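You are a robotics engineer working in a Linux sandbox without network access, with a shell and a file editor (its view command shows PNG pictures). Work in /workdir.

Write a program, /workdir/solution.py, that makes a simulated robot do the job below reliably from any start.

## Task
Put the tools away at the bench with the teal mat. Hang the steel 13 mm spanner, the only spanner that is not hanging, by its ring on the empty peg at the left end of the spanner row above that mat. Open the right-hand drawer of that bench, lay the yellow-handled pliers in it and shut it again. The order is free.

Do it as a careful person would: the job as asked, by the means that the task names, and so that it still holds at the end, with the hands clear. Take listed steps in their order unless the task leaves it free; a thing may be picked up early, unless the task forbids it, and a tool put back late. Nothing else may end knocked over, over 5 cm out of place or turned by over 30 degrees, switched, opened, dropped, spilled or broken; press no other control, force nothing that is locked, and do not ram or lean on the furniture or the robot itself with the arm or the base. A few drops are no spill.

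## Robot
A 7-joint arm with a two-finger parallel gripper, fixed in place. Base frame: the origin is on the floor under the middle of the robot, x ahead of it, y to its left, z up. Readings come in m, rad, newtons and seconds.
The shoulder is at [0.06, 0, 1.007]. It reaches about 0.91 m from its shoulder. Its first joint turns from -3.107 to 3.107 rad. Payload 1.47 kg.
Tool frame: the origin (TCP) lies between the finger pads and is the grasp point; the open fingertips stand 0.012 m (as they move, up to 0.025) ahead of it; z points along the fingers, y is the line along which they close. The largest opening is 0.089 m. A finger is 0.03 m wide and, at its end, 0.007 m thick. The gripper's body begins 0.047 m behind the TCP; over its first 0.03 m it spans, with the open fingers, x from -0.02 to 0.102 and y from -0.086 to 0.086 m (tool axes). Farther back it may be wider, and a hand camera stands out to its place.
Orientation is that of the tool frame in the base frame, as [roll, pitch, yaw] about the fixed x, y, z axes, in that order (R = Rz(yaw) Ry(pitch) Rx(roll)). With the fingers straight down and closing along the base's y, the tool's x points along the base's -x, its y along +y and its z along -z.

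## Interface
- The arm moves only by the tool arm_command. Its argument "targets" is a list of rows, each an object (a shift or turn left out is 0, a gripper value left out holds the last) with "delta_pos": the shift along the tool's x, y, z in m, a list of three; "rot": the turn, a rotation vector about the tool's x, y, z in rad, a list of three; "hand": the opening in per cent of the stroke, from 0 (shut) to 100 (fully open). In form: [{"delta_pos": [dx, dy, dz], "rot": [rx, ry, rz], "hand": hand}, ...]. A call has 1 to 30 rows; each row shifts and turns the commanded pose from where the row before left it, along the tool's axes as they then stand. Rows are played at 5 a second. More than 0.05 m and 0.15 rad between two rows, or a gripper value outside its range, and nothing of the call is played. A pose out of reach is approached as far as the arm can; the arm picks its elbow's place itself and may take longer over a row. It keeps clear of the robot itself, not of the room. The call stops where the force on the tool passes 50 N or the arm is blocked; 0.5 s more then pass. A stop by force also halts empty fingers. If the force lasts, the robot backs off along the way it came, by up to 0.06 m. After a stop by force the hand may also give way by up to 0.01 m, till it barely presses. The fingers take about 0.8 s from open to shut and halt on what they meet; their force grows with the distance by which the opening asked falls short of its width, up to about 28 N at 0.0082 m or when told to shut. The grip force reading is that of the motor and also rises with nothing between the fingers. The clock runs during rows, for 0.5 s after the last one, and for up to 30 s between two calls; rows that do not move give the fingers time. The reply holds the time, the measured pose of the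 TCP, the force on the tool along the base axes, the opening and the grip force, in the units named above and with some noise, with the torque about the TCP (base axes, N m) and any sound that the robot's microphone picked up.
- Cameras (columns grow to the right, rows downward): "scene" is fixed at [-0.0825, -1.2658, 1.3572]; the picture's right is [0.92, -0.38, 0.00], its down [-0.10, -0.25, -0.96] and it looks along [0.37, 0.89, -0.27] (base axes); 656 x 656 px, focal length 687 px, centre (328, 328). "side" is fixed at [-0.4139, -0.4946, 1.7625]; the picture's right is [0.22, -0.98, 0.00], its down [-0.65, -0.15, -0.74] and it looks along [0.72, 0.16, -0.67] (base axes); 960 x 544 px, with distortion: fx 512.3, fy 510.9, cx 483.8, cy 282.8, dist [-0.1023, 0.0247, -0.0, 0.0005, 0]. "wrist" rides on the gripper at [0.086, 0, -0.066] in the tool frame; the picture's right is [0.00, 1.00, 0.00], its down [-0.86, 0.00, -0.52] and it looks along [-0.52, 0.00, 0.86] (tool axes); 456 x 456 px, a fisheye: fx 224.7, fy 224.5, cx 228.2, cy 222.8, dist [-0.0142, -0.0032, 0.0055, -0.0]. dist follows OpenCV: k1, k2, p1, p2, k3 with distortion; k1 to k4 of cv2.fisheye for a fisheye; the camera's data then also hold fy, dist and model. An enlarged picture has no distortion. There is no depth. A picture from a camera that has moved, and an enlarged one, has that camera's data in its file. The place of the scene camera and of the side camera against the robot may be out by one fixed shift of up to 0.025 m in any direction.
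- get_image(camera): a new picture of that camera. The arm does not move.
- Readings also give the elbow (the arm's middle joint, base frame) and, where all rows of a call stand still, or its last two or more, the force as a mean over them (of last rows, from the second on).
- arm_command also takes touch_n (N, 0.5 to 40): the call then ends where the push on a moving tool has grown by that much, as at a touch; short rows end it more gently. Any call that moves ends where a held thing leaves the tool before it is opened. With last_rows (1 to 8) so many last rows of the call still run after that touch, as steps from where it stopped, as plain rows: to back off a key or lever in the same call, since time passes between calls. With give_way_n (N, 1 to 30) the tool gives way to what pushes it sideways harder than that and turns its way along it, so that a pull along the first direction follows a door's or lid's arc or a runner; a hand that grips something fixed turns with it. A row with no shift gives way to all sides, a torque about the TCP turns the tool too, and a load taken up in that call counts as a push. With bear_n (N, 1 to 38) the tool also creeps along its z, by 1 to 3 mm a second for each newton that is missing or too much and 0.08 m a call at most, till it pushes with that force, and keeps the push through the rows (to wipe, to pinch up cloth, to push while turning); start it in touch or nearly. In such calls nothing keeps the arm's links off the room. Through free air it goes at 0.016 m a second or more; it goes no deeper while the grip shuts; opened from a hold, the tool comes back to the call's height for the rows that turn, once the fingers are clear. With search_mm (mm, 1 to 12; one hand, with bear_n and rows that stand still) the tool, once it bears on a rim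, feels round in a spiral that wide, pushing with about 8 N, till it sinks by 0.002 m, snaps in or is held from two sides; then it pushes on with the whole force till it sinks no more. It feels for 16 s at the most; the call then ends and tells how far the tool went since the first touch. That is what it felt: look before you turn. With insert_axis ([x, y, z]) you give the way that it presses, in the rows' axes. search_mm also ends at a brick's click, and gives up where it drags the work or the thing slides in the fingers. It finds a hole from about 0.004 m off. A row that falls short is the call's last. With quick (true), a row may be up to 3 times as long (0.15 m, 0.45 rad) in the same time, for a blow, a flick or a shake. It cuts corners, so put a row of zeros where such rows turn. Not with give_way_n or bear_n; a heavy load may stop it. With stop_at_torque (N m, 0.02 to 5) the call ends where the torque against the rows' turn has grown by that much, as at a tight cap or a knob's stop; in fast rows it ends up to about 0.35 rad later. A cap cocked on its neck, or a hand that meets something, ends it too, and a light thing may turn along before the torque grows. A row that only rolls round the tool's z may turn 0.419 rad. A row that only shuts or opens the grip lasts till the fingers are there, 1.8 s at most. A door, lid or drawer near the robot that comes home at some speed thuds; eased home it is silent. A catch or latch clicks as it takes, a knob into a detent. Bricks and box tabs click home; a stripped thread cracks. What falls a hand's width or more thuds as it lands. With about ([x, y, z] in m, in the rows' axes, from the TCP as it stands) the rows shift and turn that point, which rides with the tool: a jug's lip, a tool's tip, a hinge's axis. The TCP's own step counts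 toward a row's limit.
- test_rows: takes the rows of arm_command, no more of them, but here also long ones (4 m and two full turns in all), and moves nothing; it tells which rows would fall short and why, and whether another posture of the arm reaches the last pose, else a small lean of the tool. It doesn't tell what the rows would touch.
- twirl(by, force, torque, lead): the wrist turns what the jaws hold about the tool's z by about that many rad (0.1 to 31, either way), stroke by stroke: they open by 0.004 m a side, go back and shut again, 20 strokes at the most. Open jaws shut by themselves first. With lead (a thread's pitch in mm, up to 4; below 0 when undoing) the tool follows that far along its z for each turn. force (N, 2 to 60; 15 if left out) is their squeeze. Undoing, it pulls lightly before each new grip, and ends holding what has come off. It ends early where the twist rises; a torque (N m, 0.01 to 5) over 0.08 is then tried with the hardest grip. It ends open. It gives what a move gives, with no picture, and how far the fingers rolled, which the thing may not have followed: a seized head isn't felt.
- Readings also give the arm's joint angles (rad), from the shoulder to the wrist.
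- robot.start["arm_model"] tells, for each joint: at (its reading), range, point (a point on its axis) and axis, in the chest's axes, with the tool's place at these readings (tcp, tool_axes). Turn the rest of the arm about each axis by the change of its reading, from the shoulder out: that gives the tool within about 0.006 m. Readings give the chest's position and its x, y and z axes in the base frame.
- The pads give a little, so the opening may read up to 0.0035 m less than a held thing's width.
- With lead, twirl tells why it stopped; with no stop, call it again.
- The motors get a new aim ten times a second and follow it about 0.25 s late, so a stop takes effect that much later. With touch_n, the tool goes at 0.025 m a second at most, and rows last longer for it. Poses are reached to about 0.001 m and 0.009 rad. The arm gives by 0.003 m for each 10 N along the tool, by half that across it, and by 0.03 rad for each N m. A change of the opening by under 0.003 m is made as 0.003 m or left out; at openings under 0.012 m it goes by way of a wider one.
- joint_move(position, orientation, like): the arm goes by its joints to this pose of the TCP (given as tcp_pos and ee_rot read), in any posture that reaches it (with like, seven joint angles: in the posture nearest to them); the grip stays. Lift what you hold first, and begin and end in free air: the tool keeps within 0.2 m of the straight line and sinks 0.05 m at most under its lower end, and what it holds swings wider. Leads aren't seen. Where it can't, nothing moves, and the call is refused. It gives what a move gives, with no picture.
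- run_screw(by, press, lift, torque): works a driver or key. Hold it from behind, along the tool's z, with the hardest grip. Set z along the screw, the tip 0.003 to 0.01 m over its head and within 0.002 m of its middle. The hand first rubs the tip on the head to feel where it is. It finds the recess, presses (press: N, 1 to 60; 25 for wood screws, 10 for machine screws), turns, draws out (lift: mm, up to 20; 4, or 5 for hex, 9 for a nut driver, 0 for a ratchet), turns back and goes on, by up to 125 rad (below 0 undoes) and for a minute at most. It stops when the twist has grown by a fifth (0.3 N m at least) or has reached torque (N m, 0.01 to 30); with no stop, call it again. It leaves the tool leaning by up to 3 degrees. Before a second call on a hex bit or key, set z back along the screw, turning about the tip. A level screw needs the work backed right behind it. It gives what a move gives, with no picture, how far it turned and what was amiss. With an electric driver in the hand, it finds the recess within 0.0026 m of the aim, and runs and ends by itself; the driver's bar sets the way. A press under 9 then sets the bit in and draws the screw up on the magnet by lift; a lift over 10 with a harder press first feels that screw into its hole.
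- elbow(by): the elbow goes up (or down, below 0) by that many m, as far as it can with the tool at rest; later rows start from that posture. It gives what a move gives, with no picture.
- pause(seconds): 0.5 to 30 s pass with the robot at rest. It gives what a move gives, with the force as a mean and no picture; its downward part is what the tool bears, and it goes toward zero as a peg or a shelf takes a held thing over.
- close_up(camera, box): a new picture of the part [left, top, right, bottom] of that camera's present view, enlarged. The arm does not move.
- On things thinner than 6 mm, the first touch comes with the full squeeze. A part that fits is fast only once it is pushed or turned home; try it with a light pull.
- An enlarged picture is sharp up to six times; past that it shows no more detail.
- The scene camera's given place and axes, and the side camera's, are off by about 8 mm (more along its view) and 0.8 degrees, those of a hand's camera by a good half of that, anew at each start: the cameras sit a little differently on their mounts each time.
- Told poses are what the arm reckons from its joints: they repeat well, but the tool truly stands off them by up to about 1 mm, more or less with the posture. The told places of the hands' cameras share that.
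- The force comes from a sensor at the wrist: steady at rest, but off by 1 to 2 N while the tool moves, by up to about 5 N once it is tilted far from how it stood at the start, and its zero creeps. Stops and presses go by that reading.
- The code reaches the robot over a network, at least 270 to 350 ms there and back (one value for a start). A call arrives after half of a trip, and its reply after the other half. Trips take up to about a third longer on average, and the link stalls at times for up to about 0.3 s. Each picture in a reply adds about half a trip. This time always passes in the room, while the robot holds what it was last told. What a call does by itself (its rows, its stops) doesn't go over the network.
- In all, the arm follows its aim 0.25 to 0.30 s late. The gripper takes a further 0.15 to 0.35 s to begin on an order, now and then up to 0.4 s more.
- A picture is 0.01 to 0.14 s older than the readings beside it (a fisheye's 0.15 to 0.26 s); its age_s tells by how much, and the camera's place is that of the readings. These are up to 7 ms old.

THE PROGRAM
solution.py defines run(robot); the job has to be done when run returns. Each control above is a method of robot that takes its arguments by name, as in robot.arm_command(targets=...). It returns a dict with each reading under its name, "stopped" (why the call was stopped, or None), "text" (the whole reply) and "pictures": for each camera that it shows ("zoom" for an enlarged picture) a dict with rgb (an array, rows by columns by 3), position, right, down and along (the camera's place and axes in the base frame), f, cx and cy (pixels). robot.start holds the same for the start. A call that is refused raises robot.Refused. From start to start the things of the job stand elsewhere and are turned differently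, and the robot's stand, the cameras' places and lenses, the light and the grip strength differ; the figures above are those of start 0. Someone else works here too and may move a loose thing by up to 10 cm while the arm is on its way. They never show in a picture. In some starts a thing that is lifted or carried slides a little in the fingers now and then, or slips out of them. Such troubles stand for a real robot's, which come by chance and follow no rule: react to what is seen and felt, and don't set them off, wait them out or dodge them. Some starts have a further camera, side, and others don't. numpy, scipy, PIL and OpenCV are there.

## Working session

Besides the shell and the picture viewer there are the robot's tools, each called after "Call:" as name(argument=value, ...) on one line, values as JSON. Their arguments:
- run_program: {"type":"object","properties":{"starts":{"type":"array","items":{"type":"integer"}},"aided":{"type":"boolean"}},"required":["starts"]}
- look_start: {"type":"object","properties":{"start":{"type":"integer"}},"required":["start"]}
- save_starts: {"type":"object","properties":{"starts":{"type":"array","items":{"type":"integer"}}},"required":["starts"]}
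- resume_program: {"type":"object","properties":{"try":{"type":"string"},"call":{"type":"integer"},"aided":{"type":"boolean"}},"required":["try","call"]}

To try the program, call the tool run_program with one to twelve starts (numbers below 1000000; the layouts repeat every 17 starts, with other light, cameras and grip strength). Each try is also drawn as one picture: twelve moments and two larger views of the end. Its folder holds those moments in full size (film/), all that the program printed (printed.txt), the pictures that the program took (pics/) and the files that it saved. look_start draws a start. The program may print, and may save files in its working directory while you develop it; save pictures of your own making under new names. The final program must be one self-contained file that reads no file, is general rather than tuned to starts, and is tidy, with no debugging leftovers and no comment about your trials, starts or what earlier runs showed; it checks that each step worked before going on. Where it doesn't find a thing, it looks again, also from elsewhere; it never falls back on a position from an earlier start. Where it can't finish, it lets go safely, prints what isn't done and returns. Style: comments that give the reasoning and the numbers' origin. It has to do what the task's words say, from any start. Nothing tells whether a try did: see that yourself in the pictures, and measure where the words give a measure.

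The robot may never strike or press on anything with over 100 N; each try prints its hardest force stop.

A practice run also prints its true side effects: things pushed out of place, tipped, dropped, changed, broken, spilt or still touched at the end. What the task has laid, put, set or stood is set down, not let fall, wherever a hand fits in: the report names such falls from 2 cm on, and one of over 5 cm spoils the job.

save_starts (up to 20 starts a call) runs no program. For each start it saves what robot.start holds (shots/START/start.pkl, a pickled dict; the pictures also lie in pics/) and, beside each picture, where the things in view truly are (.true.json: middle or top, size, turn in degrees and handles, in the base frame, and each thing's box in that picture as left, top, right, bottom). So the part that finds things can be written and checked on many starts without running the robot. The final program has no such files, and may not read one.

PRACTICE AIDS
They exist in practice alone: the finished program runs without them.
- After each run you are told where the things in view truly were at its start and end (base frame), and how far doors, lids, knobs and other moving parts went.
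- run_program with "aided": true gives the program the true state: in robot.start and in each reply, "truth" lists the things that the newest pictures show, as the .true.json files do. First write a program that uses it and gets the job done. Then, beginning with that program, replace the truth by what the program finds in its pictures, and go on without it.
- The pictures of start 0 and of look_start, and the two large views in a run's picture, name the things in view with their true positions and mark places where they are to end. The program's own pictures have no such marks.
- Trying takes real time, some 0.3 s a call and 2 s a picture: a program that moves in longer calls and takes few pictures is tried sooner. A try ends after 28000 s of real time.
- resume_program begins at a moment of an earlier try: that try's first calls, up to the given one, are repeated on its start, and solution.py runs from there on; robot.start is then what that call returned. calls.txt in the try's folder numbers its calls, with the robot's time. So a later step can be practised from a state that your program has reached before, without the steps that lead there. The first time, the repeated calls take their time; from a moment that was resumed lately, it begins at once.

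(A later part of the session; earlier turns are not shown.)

```bash
cd /workdir && sh dev/logs.sh 010 | cut -c1-2600; cat runs/010_start34/calls.txt | sed -n 95,135p | cut -c1-220
```

```text
== 010_start29
fit 275.2404 378; h0.8427,-0.231,-0.139,-0.118; mp(-0.023 -0.095 292|0.82); pliers grasp (-0.024, -0.021, 17) (0, 0); mp(-0.027 -0.094 292|0.80); mp(-0.027 -0.095 291|0.62); touched 0.0042; lifted 0.0099 ; laid [-0.3414 -0.119 -0.117 ] 0.0011 ; mp(-0.318 -0.100 1|0.71); home 12 -0.0001 ; h0.7847,-0.2311,-0.14,-0.117; tip [0.1619 0.0568 0.3866]; ms(-0.022 0.124 213|0.81); spanner grasp (-0.015, 0, 0) (0, 0); ms(-0.026 0.125 213|0.80); ms(-0.025 0.125 213|0.73); touched 0.0031; lifted 0.012 0; joined 0; r(0.8072, 0.9500) 0.42; moved [-0.0012 0.0019 0.0052]; r(0.7622, 1.0000) 0.43; moved [ 0.0001 -0.0003 -0. ]; glint 0.3181 [-0. -0.0018 0.0008]; threaded 4 ; lowered 0.0051; Done: the spanner hangs on its peg and the pliers lie in the shut drawer.
== 010_start32
fit 88.5014 402; h0.7896,-0.233,-0.137,-0.121; mp(0.015 -0.083 298|0.81); pliers grasp (-0.024, -0.021, 17) (8, 0); mp(0.013 -0.082 297|0.79); mp(0.013 -0.082 297|0.53); touched 0.0006; lifted 0.0101 ; laid [-0.3351 -0.1168 -0.1182] 0.0037 ; laid [-0.3351 -0.1168 -0.1182] 0.0008 ; mp(-0.313 -0.097 1|0.66); home 12 -0.0006 ; h0.7974,-0.2346,-0.137,-0.12; tip [0.1593 0.0573 0.3844]; ms(-0.024 0.097 325|0.75); spanner grasp (-0.015, 0, 0) (0, 0); ms(-0.025 0.098 325|0.78); ms(-0.026 0.098 325|0.80); touched 0.0006; lifted 0.0119 ; joined 0; r(0.8592, 1.0000) 0.35; moved [-0.0014 0.0002 0.0001]; r(0.8194, 1.0000) 0.36; moved [ 0.0002 -0.0002 0.0003]; glint 0.1708 [-0. 0.0003 0.001 ]; threaded 4 ; lowered 0.0061; Done: the spanner hangs on its peg and the pliers lie in the shut drawer.
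== 010_start33
fit 131.3140 402; h0.8232,-0.232,-0.136,-0.12; mp(-0.046 -0.110 195|0.78); pliers grasp (-0.024, -0.021, 197) (0, 0); mp(-0.048 -0.111 195|0.80); mp(-0.047 -0.109 193|0.47); touched 0.0007; lifted 0.0104 ; laid [-0.3154 -0.0648 -0.119 ] -0.0005 ; mp(-0.323 -0.093 211|0.59); home 12 0.0005 ; h0.7944,-0.2334,-0.136,-0.119; tip [0.1609 0.0557 0.3842]; ms(-0.053 0.106 192|0.72); spanner grasp (-0.015, 0, 0) (0, 0); ms(-0.051 0.105 192|0.79); ms(-0.052 0.105 192|0.73); touched 0.0007; lifted 0.012 0; joined 0; r(0.8107, 1.0000) 0.41; moved [-0.0015 -0.0017 -0.0004]; r(0.7770, 1.0000) 0.43; moved [ 0.0002 0.0002 -0.0004]; glint 0.2544 [-0. -0.0001 0.0005]; threaded 4 ; lowered 0.0068; Done: the spanner hangs on its peg and the pliers lie in the shut drawer.
== 010_start34
fit 96.9438 400; h0.8358,-0.234,-0.136,-0.119; mp(-0.051 -0.151 283|0.81); pliers grasp (-0.024, -0.021, 17) (0, 0); mp(-0.050 -0.150 283|0.79); mp(-0.050 -0.151 282|0.59); touched 0.0008; lifted 0.0 0.1; mp(-0.084 -0.139 293|0.67); pliers grasp (-0.024, 0.021, 163) (0, 0); mp(-0.084 -0.140 293|0.81); mp(-0.037 -0.091 299|0.72); pliers grasp (-0.024, 0.021, 163) (0, 0); mp(-0.037 -0.091 298|0.81); mp(-0.037 -0.089 299|0.51); touched 0.0009; lifted 0.0099 ; laid [-0.317 -0.1092 -0.118 ] -0.0018 ; mp(-0.326 -0.079 148|0.63); home 12 0.0001 ; h0.7997,-0.2338,-0.137,-0.119; tip [0.1605 0.0566 0.3843]; ms(-0.046 0.093 310|0.79); spanner grasp (-0.015, 0, 0) (0, 0); ms(-0.045 0.092 310|0.82); ms(-0.046 0.093 310|0.74); touched 0.0009; lifted 0.0122 ; joined 0; r(0.8178, 1.0000) 0.29; moved [ 0.0002 -0.0016 0.0003]; stow spanner: a move through free air ended early (stopped in row 4: the held thing left the tool; the commanded pose is now the measured one); tip [0.1606 0.0566 0.384 ]; ms(-0.131 -0.361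 0|0.40); ms(0.202 0.273 90|0.36); ms(-0.080 -0.366 180|0.43); ms(-0.012 0.257 8|0.31); stow spanner: no spanner could be seen; tip [0.1609 0.0566 0.3841]; ms(-0.125 -0.360 180|0.39); ms(0.203 0.280 270|0.37); ms(-0.080 -0.366 180|0.43); ms(-0.011 0.257 8|0.31); stow spanner: no spanner could be seen; tip [0.1609 0.0566 0.3841]; ms(-0.131 -0.361 -0|0.40); ms(0.203 0.281 270|0.37); ms(-0.080 -0.366 180|0.42); ms(-0.011 0.257 8|0.31); stow spanner: no spanner could be seen; tip [0.1607 0.0566 0.3841]; ms(-0.131 -0.361 0|0.40); ms(0.203 0.281 270|0.37); ms(-0.080 -0.366 180|0.43); ms(-0.011 0.257 8|0.31); stow spanner: no spanner could be seen; tip [0.1605 0.0566 0.3843]; ms(-0.125 -0.360 180|0.41); ms(0.203 0.273 90|0.37); ms(-0.046 -0.366 -0|0.42); ms(-0.011 0.257 8|0.31); stow spanner: no spanner could be seen; Not done: hanging the spanner, since no spanner could be seen.
== 010_start35
fit 102.8641 403; h0.8362,-0.234,-0.137,-0.121; mp(0.006 -0.077 217|0.77); pliers grasp (-0.024, -0.021, 197) (0, -4); mp(0.006 -0.079 217|0.80); mp(0.005 -0.079 216|0.56); touched 6.3234e-05; lifted 0.0101 ; laid [-0.3109 -0.0648 -0.1187] -0.0003 ; mp(-0.318 -0.095 211|0.64); home 12 -0.0004 ; h0.8186,-0.2345,-0.137,-0.12; tip [0.1606 0.0553 0.3835]; ms(-0.035 0.054 12|0.78); spanner grasp (-0.015, 0, 0) (0, 0); ms(-0.035 0.054 12|0.78); ms(-0.035 0.054 12|0.78); touched 0.0005; lifted 0.0119 ; joined 0; lost at [-0.0545 0.0551 0.1431]; stow spanner: the way up to the peg ended early (stopped in row 6: the held thing left the tool; the commanded pose is now the measured one); tip [0.1606 0.0555 0.3835]; ms(-0.024 0.057 0|0.78); spanner grasp (-0.015, 0, 0) (0, 0); ms(-0.024 0.057 0|0.80); ms(-0.025 0.057 0|0.77); touched 0.0003; lifted 0.0119 ; joined 0; r(0.8195, 1.0000) 0.39; moved [-0.0017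 -0.0004 0.0007]; r(0.8195, 1.0000) 0.49; moved [-0. -0.0002 -0.0004]; glint 0.2308 [0. 0. 0.0008]; threaded 4 ; lowered 0.0074; Done: the spanner hangs on its peg and the pliers lie in the shut drawer.
== 010_start36
fit 73.2417 401; h0.8347,-0.233,-0.136,-0.121; mp(-0.031 -0.153 265|0.81); pliers grasp (-0.024, -0.021, 17) (8, 0); mp(-0.031 -0.152 265|0.79); mp(-0.031 -0.152 265|0.55); touched 0.0005; lifted 0.0 0.0; mp(-0.039 -0.148 269|0.81); pliers grasp (-0.024, -0.021, 17) (8, 0); mp(-0.039 -0.147 269|0.80); mp(-0.039 -0.148 269|0.55); touched 0.0006; lifted 0.0 0.0; mp(-0.043 -0.147 271|0.82); pliers grasp (-0.024, -0.021, 17) (8, 0); mp(-0.043 -0.146 271|0.79); mp(-0.043 -0.147 271|0.52); touched 0.0004; lifted 0.0 0.1; mp(-0.070 -0.124 269|0.82); pliers grasp (-0.024, -0.021, 17) (0, 0); mp(-0.070 -0.123 269|0.78); mp(-0.070 -0.124 269|0.59); touched 0.0004; lifted 0.0099 ; laid [-0.3437 -0.116 -0.12 ] 0.0005 ; mp(-0.322 -0.095 1|0.69); home 12 -0.0005 ; h0.8127,-0.2336,-0.136,-0.12; tip [0.161 0.0558 0.3827]; ms(-0.030 0.068 239|0.81); spanner grasp (-0.015, 0, 0) (0, 0); ms(-0.029 0.069 239|0.82); ms(-0.029 0.069 239|0.78); touched 0.0006; lifted 0.0 0.0; ms(-0.028 0.069 239|0.80); spanner grasp (-0.015, 0, 0) (0, 0); ms(-0.027 0.069 239|0.82); ms(-0.027 0.070 239|0.79); touched 0.0005; lifted 0.012 0; joined 0; r(0.8578, 1.0000) 0.47; moved [-0.0017 0.001 -0.0002]; r(0.8109, 1.0000) 0.37; moved [-0.0003 -0.0002 -0.0001]; glint 0.2443 [0. 0.0007 0.0011]; threaded 4 ; lowered 0.0059; Done: the spanner hangs on its peg and the pliers lie in the shut drawer.
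95 182.6 s get_image
96 184.5 s pause
97 186.7 s arm_command
98 189.6 s joint_move
99 192.9 s arm_command
100 194.5 s arm_command
101 199.9 s arm_command
102 203.7 s arm_command
103 205.6 s arm_command
104 207.4 s arm_command
105 209.6 s arm_command
106 211.3 s joint_move
107 212.6 s pause
108 212.9 s get_image
109 214.9 s joint_move
110 216.2 s pause
111 216.5 s get_image
112 220.2 s pause
113 222.0 s joint_move
114 223.5 s joint_move
115 224.8 s pause
116 225.1 s get_image
117 227.3 s arm_command
118 228.6 s pause
119 228.9 s get_image
120 230.8 s joint_move
121 232.1 s pause
122 232.4 s get_image
123 232.9 s close_up
124 234.7 s arm_command
125 236.0 s pause
126 236.3 s get_image
127 236.8 s close_up
128 238.4 s arm_command
129 239.7 s pause
130 240.0 s get_image
131 240.5 s close_up
132 242.4 s arm_command
133 244.9 s arm_command
134 246.9 s joint_move
135 248.7 s joint_move
```

View /workdir/runs/010_start34/film.png

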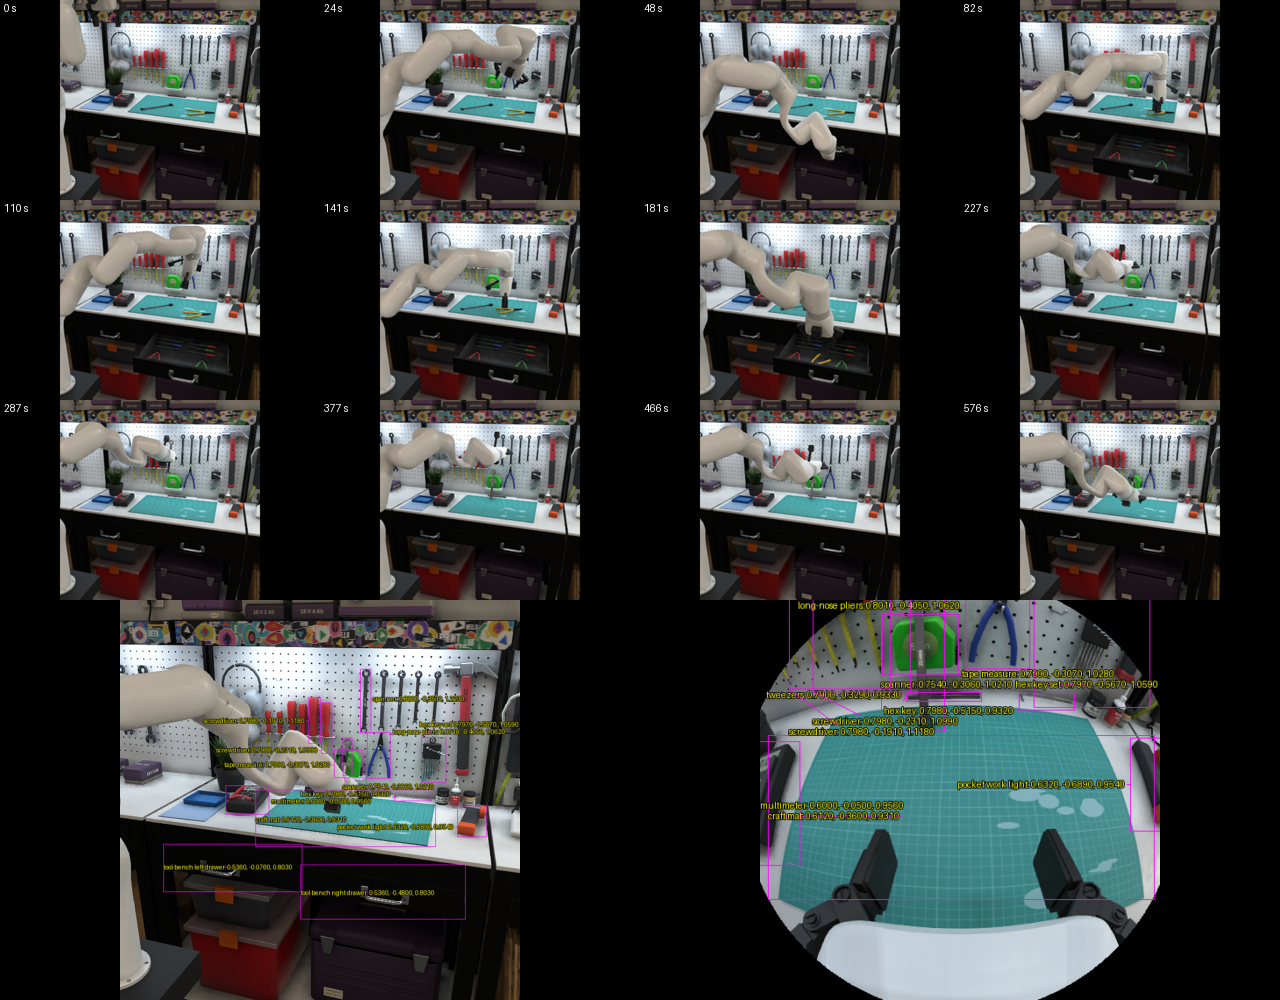

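```bash
cd /workdir && cat runs/010_start34/calls.txt | sed -n 135,200p | cut -c1-220 | tr '\n' ';'; ls runs/010_start34/pics | tr '\n' ' ' | cut -c1-3000; cat dev/p1_geom* dev/p2_arm*
```

```text
135 248.7 s joint_move;136 250.0 s pause;137 250.3 s get_image;138 254.5 s joint_move;139 255.8 s pause;140 256.1 s get_image;141 258.8 s arm_command;142 263.2 s arm_command;143 264.6 s pause;144 264.9 s get_image;145 266.9 s pause;146 270.6 s arm_command;147 271.8 s arm_command;148 273.6 s arm_command;149 275.4 s arm_command;150 277.3 s arm_command;151 278.6 s pause;152 281.8 s joint_move;153 287.0 s arm_command;154 288.4 s pause;155 288.7 s get_image;156 289.1 s close_up;157 290.9 s arm_command;158 293.9 s arm_command;159 295.2 s pause;160 297.5 s arm_command;161 299.7 s joint_move;162 301.1 s pause;163 301.4 s get_image;164 303.5 s joint_move;165 304.9 s pause;166 305.2 s get_image;167 307.6 s joint_move;168 308.9 s pause;169 309.2 s get_image;170 312.0 s arm_command;171 313.3 s pause;172 313.6 s get_image;173 315.4 s joint_move;174 316.7 s pause;175 317.1 s get_image;176 317.5 s close_up;177 319.3 s arm_command;178 320.6 s pause;179 320.9 s get_image;180 321.4 s close_up;181 322.9 s arm_command;182 324.3 s pause;183 324.6 s get_image;184 325.1 s close_up;185 327.1 s arm_command;186 329.4 s arm_command;187 331.4 s joint_move;188 333.3 s joint_move;189 334.6 s pause;190 334.9 s get_image;191 338.2 s joint_move;192 339.5 s pause;193 339.8 s get_image;194 342.7 s joint_move;195 344.0 s pause;196 344.3 s get_image;197 346.9 s joint_move;198 348.2 s pause;199 348.5 s get_image;200 350.5 s pause;000_scene.json 000_scene.png 000_side.json 000_side.png 000_wrist.json 000_wrist.png 006_wrist.json 006_wrist.png 009_wrist.json 009_wrist.png 013_wrist.json 013_wrist.png 018_wrist.json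 018_wrist.png 026_wrist.json 026_wrist.png 030_wrist.json 030_wrist.png 045_wrist.json 045_wrist.png 050_wrist.json 050_wrist.png 054_wrist.json 054_wrist.png 059_wrist.json 059_wrist.png 077_wrist.json 077_wrist.png 080_wrist.json 080_wrist.png 085_wrist.json 085_wrist.png 093_wrist.json 093_wrist.png 098_wrist.json 098_wrist.png 120_wrist.json 120_wrist.png 135_wrist.json 135_wrist.png 139_wrist.json 139_wrist.png 144_wrist.json 144_wrist.png 148_wrist.json 148_wrist.png 151_wrist.json 151_wrist.png 152_zoom.json 152_zoom.png 155_wrist.json 155_wrist.png 156_zoom.json 156_zoom.png 160_wrist.json 160_wrist.png 161_zoom.json 161_zoom.png 167_wrist.json 167_wrist.png 171_wrist.json 171_wrist.png 175_wrist.json 175_wrist.png 188_wrist.json 188_wrist.png 189_zoom.json 189_zoom.png 196_wrist.json 196_wrist.png 200_wrist.json 200_wrist.png 203_wrist.json 203_wrist.png 206_wrist.json 206_wrist.png 209_wrist.json 209_wrist.png 210_zoom.json 210_zoom.png 214_wrist.json 214_wrist.png 215_zoom.json 215_zoom.png 218_wrist.json 218_wrist.png 219_zoom.json 219_zoom.png 225_wrist.json 225_wrist.png 229_wrist.json 229_wrist.png 232_wrist.json 232_wrist.png 235_wrist.json 235_wrist.png 240_wrist.json 240_wrist.png 244_wrist.json 244_wrist.png 247_wrist.json 247_wrist.png 250_wrist.json 250_wrist.png 253_wrist.json 253_wrist.png 254_zoom.json 254_zoom.png 257_wrist.json 257_wrist.png 258_zoom.json 258_zoom.png 262_wrist.json 262_wrist.png 263_zoom.json 263_zoom.png 269_wrist.json 269_wrist.png 272_wrist.json 272_wrist.png 276_wrist.json 276_wrist.png 279_wrist.json 279_wrist.png 285_wrist.json 285_wrist.png 288_wrist.json 288_wrist.png 292_wrist.json 292_wrist.png 295_wrist.json 295_wrist.png 298_wrist.json 298_wrist.png 299_zoom.json 299_zoom.png 302_wrist.json 302_wrist.png 303_zoom.json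 303_zoom.png 306_wrist.json 306_wrist.png 307_zoom.json 307_zoom.png 314_wrist.json 314_wrist.png 317_wrist.json 317_wrist.png 320_wrist.json 320_wrist.png 323_wrist.json 323_wrist.png 329_wrist.json 329_wrist.png 332_wrist.json 332_wrist.png 335_wrist.json 335_wrist.png 338_wrist.json 338_wrist.png 341_wrist.json 341_wrist.png 342_zoom.json 342_zoom.png 345_wrist.json 345_wrist.png 346_zoom.json 346_zoom.png 349_wrist.json 349_wrist.png 350_zoom.json 350_zoom.png 357_wrist.json 357_wrist.png 360_wrist.json 360_wrist.png 363_wrist.json 363_wrist.png 366_wrist.json 366_wrist.png 372_wrist.json 372_wrist.png 375_wrist.json 375_wrist.png 378_wrist.json 378_wrist.png 381_wrist.json 381_wrist.png 384_wrist.json 384_wrist.png 385_zoom.json 385_zoom.png 388_wrist.json 388_wrist.png 389_zoom.json 389_zoom.png 392_wrist.json 392_wrist.png 393_zoom.json 393_zoom.png 400_wrist.json 400_wrist.png 403_wrist.json 403_wrist.png 406_wrist.json 406_wrist.png 409_wrist.json 409_wrist.png 
"""Put the tools away at the bench with the teal mat."""
import cv2
import numpy as np
from scipy.ndimage import maximum_filter1d
from scipy.optimize import least_squares, minimize
from scipy.spatial.transform import Rotation

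UP = np.array([0.0, 0.0, 1.0])


class Trouble(Exception):
    """A step did not work; the text says what was seen or felt."""


def unit(v):
    v = np.asarray(v, float)
    return v / np.linalg.norm(v, axis=-1, keepdims=True)


def turn(axis, angle):
    return Rotation.from_rotvec(unit(axis) * angle).as_matrix()


def tool_axes(z, x):
    """Orientation with the fingers along z and the camera's side towards x."""
    z = unit(z)
    x = unit(np.asarray(x, float) - z * np.dot(x, z))
    return np.column_stack([x, np.cross(z, x), z])


def heading(angle):
    return np.array([np.cos(angle), np.sin(angle), 0.0])


class Kinematics:
    """The arm of robot.start["arm_model"], for many postures at once."""

    def __init__(self, start):
        model = start["arm_model"]
        origin, chest = np.array(start["chest position"]), np.array(start["chest axes"])
        self.at = np.array(model["at"])
        self.low, self.high = np.array(model["range"]).T
        self.points = origin + np.array(model["point"]) @ chest
        self.axes = unit(np.array(model["axis"]) @ chest)
        self.tcp = origin + np.array(model["tcp"]) @ chest
        self.tool = Rotation.from_matrix((np.array(model["tool_axes"]) @ chest).T).as_matrix()
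        self.shoulder = self.points[1]

    def forward(self, q):
        """TCP, tool axes, and each joint's point and axis, for postures q (n, 7)."""
        n = len(q)
        rot, shift = np.tile(np.eye(3), (n, 1, 1)), np.zeros((n, 3))
        points, axes = np.empty((n, 7, 3)), np.empty((n, 7, 3))
        for j, (point, axis) in enumerate(zip(self.points, self.axes)):
            points[:, j], axes[:, j] = rot @ point + shift, rot @ axis
            k = np.cross(np.eye(3), axis)
            angle = (q[:, j] - self.at[j])[:, None, None]
            rot = rot @ (np.eye(3) + np.sin(angle) * k + (1 - np.cos(angle)) * (k @ k))
            shift = points[:, j] - rot @ point
        return rot @ self.tcp + shift, rot @ self.tool, points, axes

    def solve(self, q, pos, rot, steps, ease=0.0):
        """Damped least squares from postures q to a pose; gives the postures and their misses.

        With ease, the spare freedom is used to leave the joint limits and keep the elbow up.
        """
        q = q.copy()
        middle, half = (self.high + self.low) / 2, (self.high - self.low) / 2
        for step in range(steps + 1):
            tcp, axes_now, points, axes = self.forward(q)
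            twist = Rotation.from_matrix(rot @ axes_now.transpose(0, 2, 1)).as_rotvec()
            # A radian of turn is weighed like 0.3 m, about the length of a link.
            miss = np.hstack([pos - tcp, 0.3 * twist])
            if step == steps:
                return q, np.linalg.norm(miss, axis=1)
            jac = np.concatenate([np.cross(axes, tcp[:, None] - points), 0.3 * axes], axis=2)
            inverse = jac @ np.linalg.inv(jac.transpose(0, 2, 1) @ jac + 1e-4 * np.eye(6))
            change = (inverse @ miss[:, :, None])[:, :, 0]
            if ease and step < steps - 4:
                wish = -((q - middle) / half) ** 7
                wish[:, 2] -= 0.15 * q[:, 2]
                wish = ease * wish[:, :, None]
                change += (wish - inverse @ (jac.transpose(0, 2, 1) @ wish))[:, :, 0]
            change /= np.maximum(1.0, np.abs(change).max(axis=1, keepdims=True) / 0.4)
            q = np.clip(q + change, self.low, self.high)


class Bench:
    """The bench's frame and the room that the arm must keep out of.

    Origin: the middle of the mat's top. x points to the pegboard, y to the left, z up.
    """

    # Boxes (x, y, z from and to) round the furniture, measured in pictures and rounded outward.
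    FURNITURE = [
        (-0.205, 1, -2, 2, -1, 0.0),        # the benches
        (-0.238, 1, -2, 2, -0.13, -0.114),  # their handles
        (-0.2, 1, 0.255, 2, 0, 0.052),      # small things left of the mat
        (-0.2, 1, -2, -0.28, 0, 0.052),     # and right of it
        (0.04, 1, 0.30, 2, 0, 0.45),        # plant and ear defenders
        (-0.1, 1, -2, -0.42, 0, 0.45),      # the next bench's instruments
        (0.155, 1, -2, 2, 0, 1),            # the pegboard with its tools
        (0.012, 1, -2, 2, 0.445, 1.2),      # the shelf with its front board
    ]

    def __init__(self, origin, yaw):
        self.origin, self.yaw = np.array(origin, float), yaw
        self.axes = turn(UP, yaw)
        self.ahead, self.left = self.axes[:, 0], self.axes[:, 1]
        self.drawer = None

    def world(self, local):
        return self.origin + np.asarray(local, float) @ self.axes.T

    def local(self, world):
        return (np.asarray(world, float) - self.origin) @ self.axes

    def distance(self, points):
        """How far the points are from the furniture; negative inside it."""
        boxes = np.array(self.FURNITURE + (self.drawer.boxes() if self.drawer else []))
        p = self.local(points)[..., None, :]
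        outside = np.maximum(boxes[:, 0::2] - p, p - boxes[:, 1::2])
        return (np.linalg.norm(np.maximum(outside, 0), axis=-1) + np.minimum(outside.max(axis=-1), 0)).min(axis=-1)

    def shelter(self, points):
        """How far the points are within the area where a falling thing would be caught."""
        x, y, _ = np.moveaxis(self.local(points), -1, 0)
        within = np.minimum(x - self.FURNITURE[0][0], 0.33 - np.abs(y))
        if self.drawer:
            front, _, right, left = self.drawer.area()
            within = np.maximum(within, np.minimum.reduce([x - front, y - right, left - y]))
        return within


class Drawer:
    """The drawer, by its handle's middle in the bench frame. Its sizes were measured in pictures."""

    STANDOFF, BAR = 0.028, 0.011    # the handle's bar: its distance from the front, its thickness

    def __init__(self, handle):
        self.home, self.pulled = np.array(handle, float), 0.0
        self.floor = self.home[2] - 0.024

    def handle(self):
        return self.home - (self.pulled, 0, 0)

    def area(self):
        """The part of the floor that is out from under the bench: x and y from and to."""
        x, y, _ = self.handle()
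        return x + 0.05, self.home[0] + self.STANDOFF, y - 0.159, y + 0.193

    def boxes(self):
        front, back, right, left = self.area()
        (x, y, z), low, rim = self.handle(), self.floor - 0.01, self.floor + 0.068
        return [(x + self.STANDOFF, front, right - 0.025, left + 0.025, low, rim),
                (front, back, right - 0.015, right, low, rim), (front, back, left, left + 0.015, low, rim),
                (front, back, right, left, low, self.floor),
                (x - 0.007, front, y - 0.06, y + 0.06, z - 0.007, z + 0.007)]


def segment_distance(points, a, b):
    a, b = np.asarray(a, float), np.asarray(b, float)
    along = b - a
    share = np.clip(((points - a) * along).sum(-1) / (along * along).sum(-1), 0, 1)
    return np.linalg.norm(points - a - share[..., None] * along, axis=-1)


class Planner:
    """Chooses postures and joint paths; the robot's controller knows nothing of the room."""

    # Balls (x, y, z, radius in the tool frame) round the hand's body and its camera, and round
    # these with the open fingers.
    BODY = np.array([
        (0, 0.04, -0.055, 0.028), (0, -0.04, -0.055, 0.028), (0, 0, -0.10, 0.055), (0, 0, -0.15, 0.055),
        (0, 0, -0.20, 0.05), (0.093, 0, -0.085, 0.022), (0.085, 0, -0.066, 0.019)])
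    HAND = np.vstack([BODY, [(0, 0.035, 0.005, 0.022), (0, -0.035, 0.005, 0.022),
                             (0, 0.06, -0.05, 0.03), (0, -0.06, -0.05, 0.03)]])
    # Balls round the links, which are about 0.1 m thick and bulge at the joints.
    LINK_RADII = np.array([0.07, 0.07, 0.08, 0.07, 0.07, 0.07, 0.07, 0.07, 0.06])
    # Big joints move the arm far, the last one only rolls the hand.
    WEIGHTS = np.array([1.0, 1.2, 0.8, 0.8, 0.6, 0.6, 0.3])
    SPARE_REACH = 0.012     # so that the arm is never quite stretched

    def __init__(self, kinematics):
        self.kin = kinematics
        self.random = np.random.default_rng(0)

    def clearance(self, q, bench, hand=True, load=None):
        """The least gap of each posture to the room, and to the robot's own stand."""
        tcp, rot, points, axes = self.kin.forward(q)
        shoulder, upper, elbow, wrist = points[:, 1], points[:, 2], points[:, 3], points[:, 4]
        forearm = [wrist - axes[:, 4] * back for back in (0.32, 0.24, 0.16, 0.08, 0.0)]
        links = np.stack([(shoulder + upper) / 2, upper, elbow, *forearm, points[:, 6]], axis=1)
        shape = self.HAND if load is None else np.vstack([self.HAND, load])
        balls = np.concatenate([links, tcp[:, None] + shape[:, :3] @ rot.transpose(0, 2, 1)], axis=1)
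        radii = np.concatenate([self.LINK_RADII, shape[:, 3]])
        room = bench.distance(balls) - radii
        if not hand:
            room = room[:, :len(self.LINK_RADII)]
        # The stand: the arm's column, the plate 0.27 m under the shoulder, the mast behind it.
        s = self.kin.shoulder
        far = slice(5, None)
        gaps = [room,
                segment_distance(balls[:, far], s - 0.27 * UP, s) - 0.06 - radii[far],
                segment_distance(balls[:, 8:], shoulder[:, None], upper[:, None]) - 0.05 - radii[8:],
                segment_distance(balls, s + (-0.165, 0.15, -0.3), s + (-0.165, 0.15, 0.5)) - 0.03 - radii,
                np.linalg.norm(balls - s - (-0.145, 0.17, 0.54), axis=-1) - 0.08 - radii,
                np.linalg.norm(np.maximum(np.abs(balls - s - (-0.06, 0.05, -0.5)) - (0.17, 0.2, 0.24), 0),
                               axis=-1) - radii]
        if load is not None:
            gaps.append(bench.shelter(balls[:, -len(load):].mean(axis=1, keepdims=True)))
        return np.concatenate(gaps, axis=1).min(axis=1)

    def body_gap(self, poses, bench):
        """For each pose, the least gap between the room and the hand behind its nearly shut fingers."""
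        pos, rot = (np.array(part) for part in zip(*poses))
        balls = pos[:, None] + self.BODY[:, :3] @ rot.transpose(0, 2, 1)
        return (bench.distance(balls) - self.BODY[:, 3]).min(axis=1)

    def plain_postures(self, pos):
        """For each place, six postures that point at it, elbow up, with the hand rolled differently."""
        away = np.repeat(np.atleast_2d(pos) - self.kin.shoulder, 6, axis=0)
        q = np.tile([0, 0.7, 0, 1.9, 0, 1.2, 0], (len(away), 1))
        q[:, 0] = np.arctan2(away[:, 1], away[:, 0])
        q[:, 6] = np.resize(np.linspace(-2.7, 2.7, 6), len(q))
        return q

    def reachable(self, poses):
        """Which of the poses the arm reaches."""
        pos, rot = (np.array(part) for part in zip(*poses))
        farther = pos + self.SPARE_REACH * unit(pos - self.kin.shoulder)
        _, miss = self.kin.solve(self.plain_postures(pos), farther.repeat(6, axis=0), rot.repeat(6, axis=0), 50)
        return miss.reshape(-1, 6).min(axis=1) < 1e-3

    def postures(self, now, chain, bench):
        """Postures at the chain's first pose from which rows can follow all of it, with costs.

        During rows the controller moves the joints as little as it can, and so does solve().
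        """
        kin = self.kin
        seeds = self.random.uniform(kin.low, kin.high, (120, 7)) * 0.85
        seeds[:40] = now + self.random.normal(0, 0.4, (40, 7))
        seeds[:20, 6] = np.linspace(-2.8, 2.8, 20)
        seeds[0], seeds[-6:] = now, self.plain_postures(chain[0][0])
        seeds = np.clip(seeds, kin.low, kin.high)
        plain, eased = (kin.solve(seeds, *chain[0], 30, ease) for ease in (0.0, 0.5))
        first = np.vstack([q[miss < 5e-4] for q, miss in (plain, eased)])
        if not len(first):
            return first, np.zeros(0)
        q, track, worst = first, [first], np.zeros(len(first))
        for (p0, r0), (p1, r1) in zip(chain, chain[1:]):
            for pos, rot in between(p0, r0, p1, r1, 0.025, 0.12):
                q, miss = kin.solve(q, pos, rot, 2)
                worst = np.maximum(worst, miss)
                track.append(q)
        track = np.stack(track, axis=1)
        flat = track.reshape(-1, 7)
        gap = self.clearance(flat, bench, hand=False).reshape(len(first), -1).min(axis=1)
        margin = np.minimum(track - kin.low, kin.high - track).min(axis=1)
        elbow = kin.forward(flat)[2][:, 3, 2].reshape(len(first), -1).min(axis=1) - kin.shoulder[2]
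        stride = np.abs(np.diff(track, axis=1)).max(axis=(1, 2), initial=0)
        cost = (np.linalg.norm((first - now) * self.WEIGHTS, axis=1)
                + 6 * np.maximum(0.45 - margin, 0).sum(axis=1) + 40 * np.maximum(0.05 - gap, 0)
                + 5 * np.maximum(0.2 - elbow, 0) + 8 * np.maximum(stride - 0.2, 0))
        good = (worst < 1e-3) & (gap > 0.01) & (margin.min(axis=1) > 0.06)
        return first[good], cost[good]

    def path(self, now, goal, bench, load):
        """A clear joint path, straight or by one more posture, and its extra cost; or None."""
        def gaps(a, b):
            share = np.linspace(0, 1, 25)[:, None]
            q = a[:, None] * (1 - share) + b[:, None] * share
            return self.clearance(q.reshape(-1, 7), bench, load=load).reshape(len(q), -1).min(axis=1)

        # The ends may lie near something by design; the way between must not come much nearer.
        needed = min(0.02, self.clearance(np.array([now, goal]), bench, load=load).min() - 0.003)
        if gaps(now[None], goal[None])[0] >= needed:
            return [goal], 0.0
        share = self.random.uniform(0.15, 0.85, (300, 7))
        spread = self.random.uniform(0.1, 0.7, (300, 1))
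        vias = now * (1 - share) + goal * share + self.random.normal(0, 1, (300, 7)) * spread
        vias = np.clip(vias, self.kin.low + 0.15, self.kin.high - 0.15)
        vias = vias[self.clearance(vias, bench, load=load) > 0.03]
        length = sum(np.linalg.norm((vias - end) * self.WEIGHTS, axis=1) for end in (now, goal))
        direct = np.linalg.norm((goal - now) * self.WEIGHTS)
        for k in np.argsort(length):
            if gaps(np.array([now, vias[k]]), np.array([vias[k], goal])).min() >= needed:
                return [vias[k], goal], 0.3 + length[k] - direct
        return None

    def plans(self, now, chains, bench, load, extra):
        """The best few ways to begin one of the chains: (cost, which chain, joint path)."""
        choices = []
        for which, chain in enumerate(chains):
            for q, cost in zip(*self.postures(now, chain, bench)):
                choices.append((cost + extra[which], which, q))
        choices.sort(key=lambda choice: choice[0])
        found, tried = [], []
        for cost, which, q in choices:
            if len(found) >= 3 or len(tried) >= 15:
                break
            if any(np.abs(q - other).max() < 0.3 for other in tried):
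                continue
            tried.append(q)
            way = self.path(now, q, bench, load)
            if way:
                found.append((cost + way[1], which, way[0]))
        return sorted(found, key=lambda plan: plan[0])


def between(p0, r0, p1, r1, step, swing):
    """Evenly spaced poses from one pose to another, the first left out."""
    twist = Rotation.from_matrix(r0.T @ r1).as_rotvec()
    n = max(1, int(np.ceil(max(np.linalg.norm(p1 - p0) / step, np.linalg.norm(twist) / swing))))
    return [(p0 + (p1 - p0) * k / n, r0 @ Rotation.from_rotvec(twist * k / n).as_matrix())
            for k in range(1, n + 1)]


class Arm:
    """Moves in base coordinates, with the last readings at hand."""

    STROKE = 0.089
    STILL = {"delta_pos": [0.0, 0.0, 0.0]}

    def __init__(self, robot):
        self.robot = robot
        self.kin = Kinematics(robot.start)
        self.planner = Planner(self.kin)
        self.read(robot.start)
        self.aim = (self.pos, self.rot)

    def read(self, reply):
        self.pos = np.array(reply["tcp_pos"])
        self.rot = Rotation.from_euler("xyz", reply["ee_rot"]).as_matrix()
        self.joints = np.array(reply["joint angles"])
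        self.force = np.array(reply.get("mean force", reply["ft_force"]))  #D
        self.opening = reply["opening"]
        return reply["stopped"]

    def follow(self, poses, step=0.03, swing=0.12, settle=1, **options):
        """Straight rows through the poses. Gives the reason if they were stopped, else None."""
        rows, (pos, rot) = [], self.aim
        for goal in poses:
            for p, r in between(pos, rot, *goal, step, swing):
                rows.append({"delta_pos": (rot.T @ (p - pos)).tolist(),
                             "rot": Rotation.from_matrix(rot.T @ r).as_rotvec().tolist()})
                pos, rot = p, r
        rows += [self.STILL] * settle
        stopped = None
        while rows and not stopped:
            stopped = self.read(self.robot.arm_command(targets=rows[:30], **options))
            rows = rows[30:]
        # Rows count from the commanded pose, which a stop or giving way puts where the tool is.
        strayed = np.linalg.norm(self.pos - pos) > 0.015
        if strayed and not stopped and "give_way_n" not in options:
            stopped = "the arm fell short of the pose"
        self.aim = (self.pos, self.rot) if stopped or "give_way_n" in options else (pos, rot)
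        return stopped

    def move(self, pos, rot=None, **options):
        return self.follow([(np.array(pos, float), self.aim[1] if rot is None else rot)], **options)

    def shift(self, by, **options):
        return self.move(self.aim[0] + by, **options)

    def glide(self, pos, rot=None, **options):
        """A move through free air."""
        stopped = self.move(pos, rot, **options)
        if stopped:
            raise Trouble(f"a move through free air ended early ({stopped})")

    def grip(self, width, **options):
        percent = float(np.clip(100 * width / self.STROKE, 0, 100))
        stopped = self.read(self.robot.arm_command(targets=[{"hand": percent}, self.STILL], **options))
        if stopped or options:
            self.aim = (self.pos, self.rot)
        return self.opening

    def rest(self):
        """Let the arm settle in free air; later rows count from where it then is."""
        self.read(self.robot.pause(seconds=0.5))
        self.aim = (self.pos, self.rot)

    def travel(self, chains, bench, load=None, extra=None):
        """Go by the joints to the first pose of the chain that suits best, and give its number."""
        extra = extra or [0.0] * len(chains)
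        for _ in range(3):
            plans = self.planner.plans(self.joints, chains, bench, load, extra)
            for _, which, path in plans:
                before = self.joints
                if self.walk(path, chains[which][0]):
                    return which
                if np.abs(self.joints - before).max() > 0.05:
                    break
        raise Trouble("no clear way to the next pose was found")

    def walk(self, path, last_pose):
        """Play a joint path in pieces so short that the robot has no other way to choose."""
        stops, q = [], self.joints
        for goal in path:
            n = int(np.ceil(max(np.abs(goal - q)[:6].max() / 1.2, abs(goal - q)[6] / 2.6, 0.1)))
            stops += [q + (goal - q) * k / n for k in range(1, n + 1)]
            q = goal
        poses = list(zip(*self.kin.forward(np.array(stops))[:2]))
        for q, (pos, rot) in zip(stops, poses[:-1] + [last_pose]):
            try:
                reply = self.robot.joint_move(position=pos.tolist(), orientation=roll_pitch_yaw(rot),
                                              like=q.tolist())
            except self.robot.Refused:
                return False
            stopped = self.read(reply)
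            self.aim = (self.pos, self.rot) if stopped else (pos, rot)
            if stopped:
                print("lost at world", self.pos, self.rot[:, 2])  #D
                raise Trouble(f"a move by the joints ended early ({stopped})")
        return True


def roll_pitch_yaw(rot):
    """Angles about the fixed axes; with the fingers level, roll takes what yaw leaves."""
    yaw = np.arctan2(rot[1, 0], rot[0, 0])
    rest = turn(UP, -yaw) @ rot
    return [float(np.arctan2(-rest[1, 2], rest[1, 1])), float(np.arctan2(-rest[2, 0], rest[0, 0])), float(yaw)]
```

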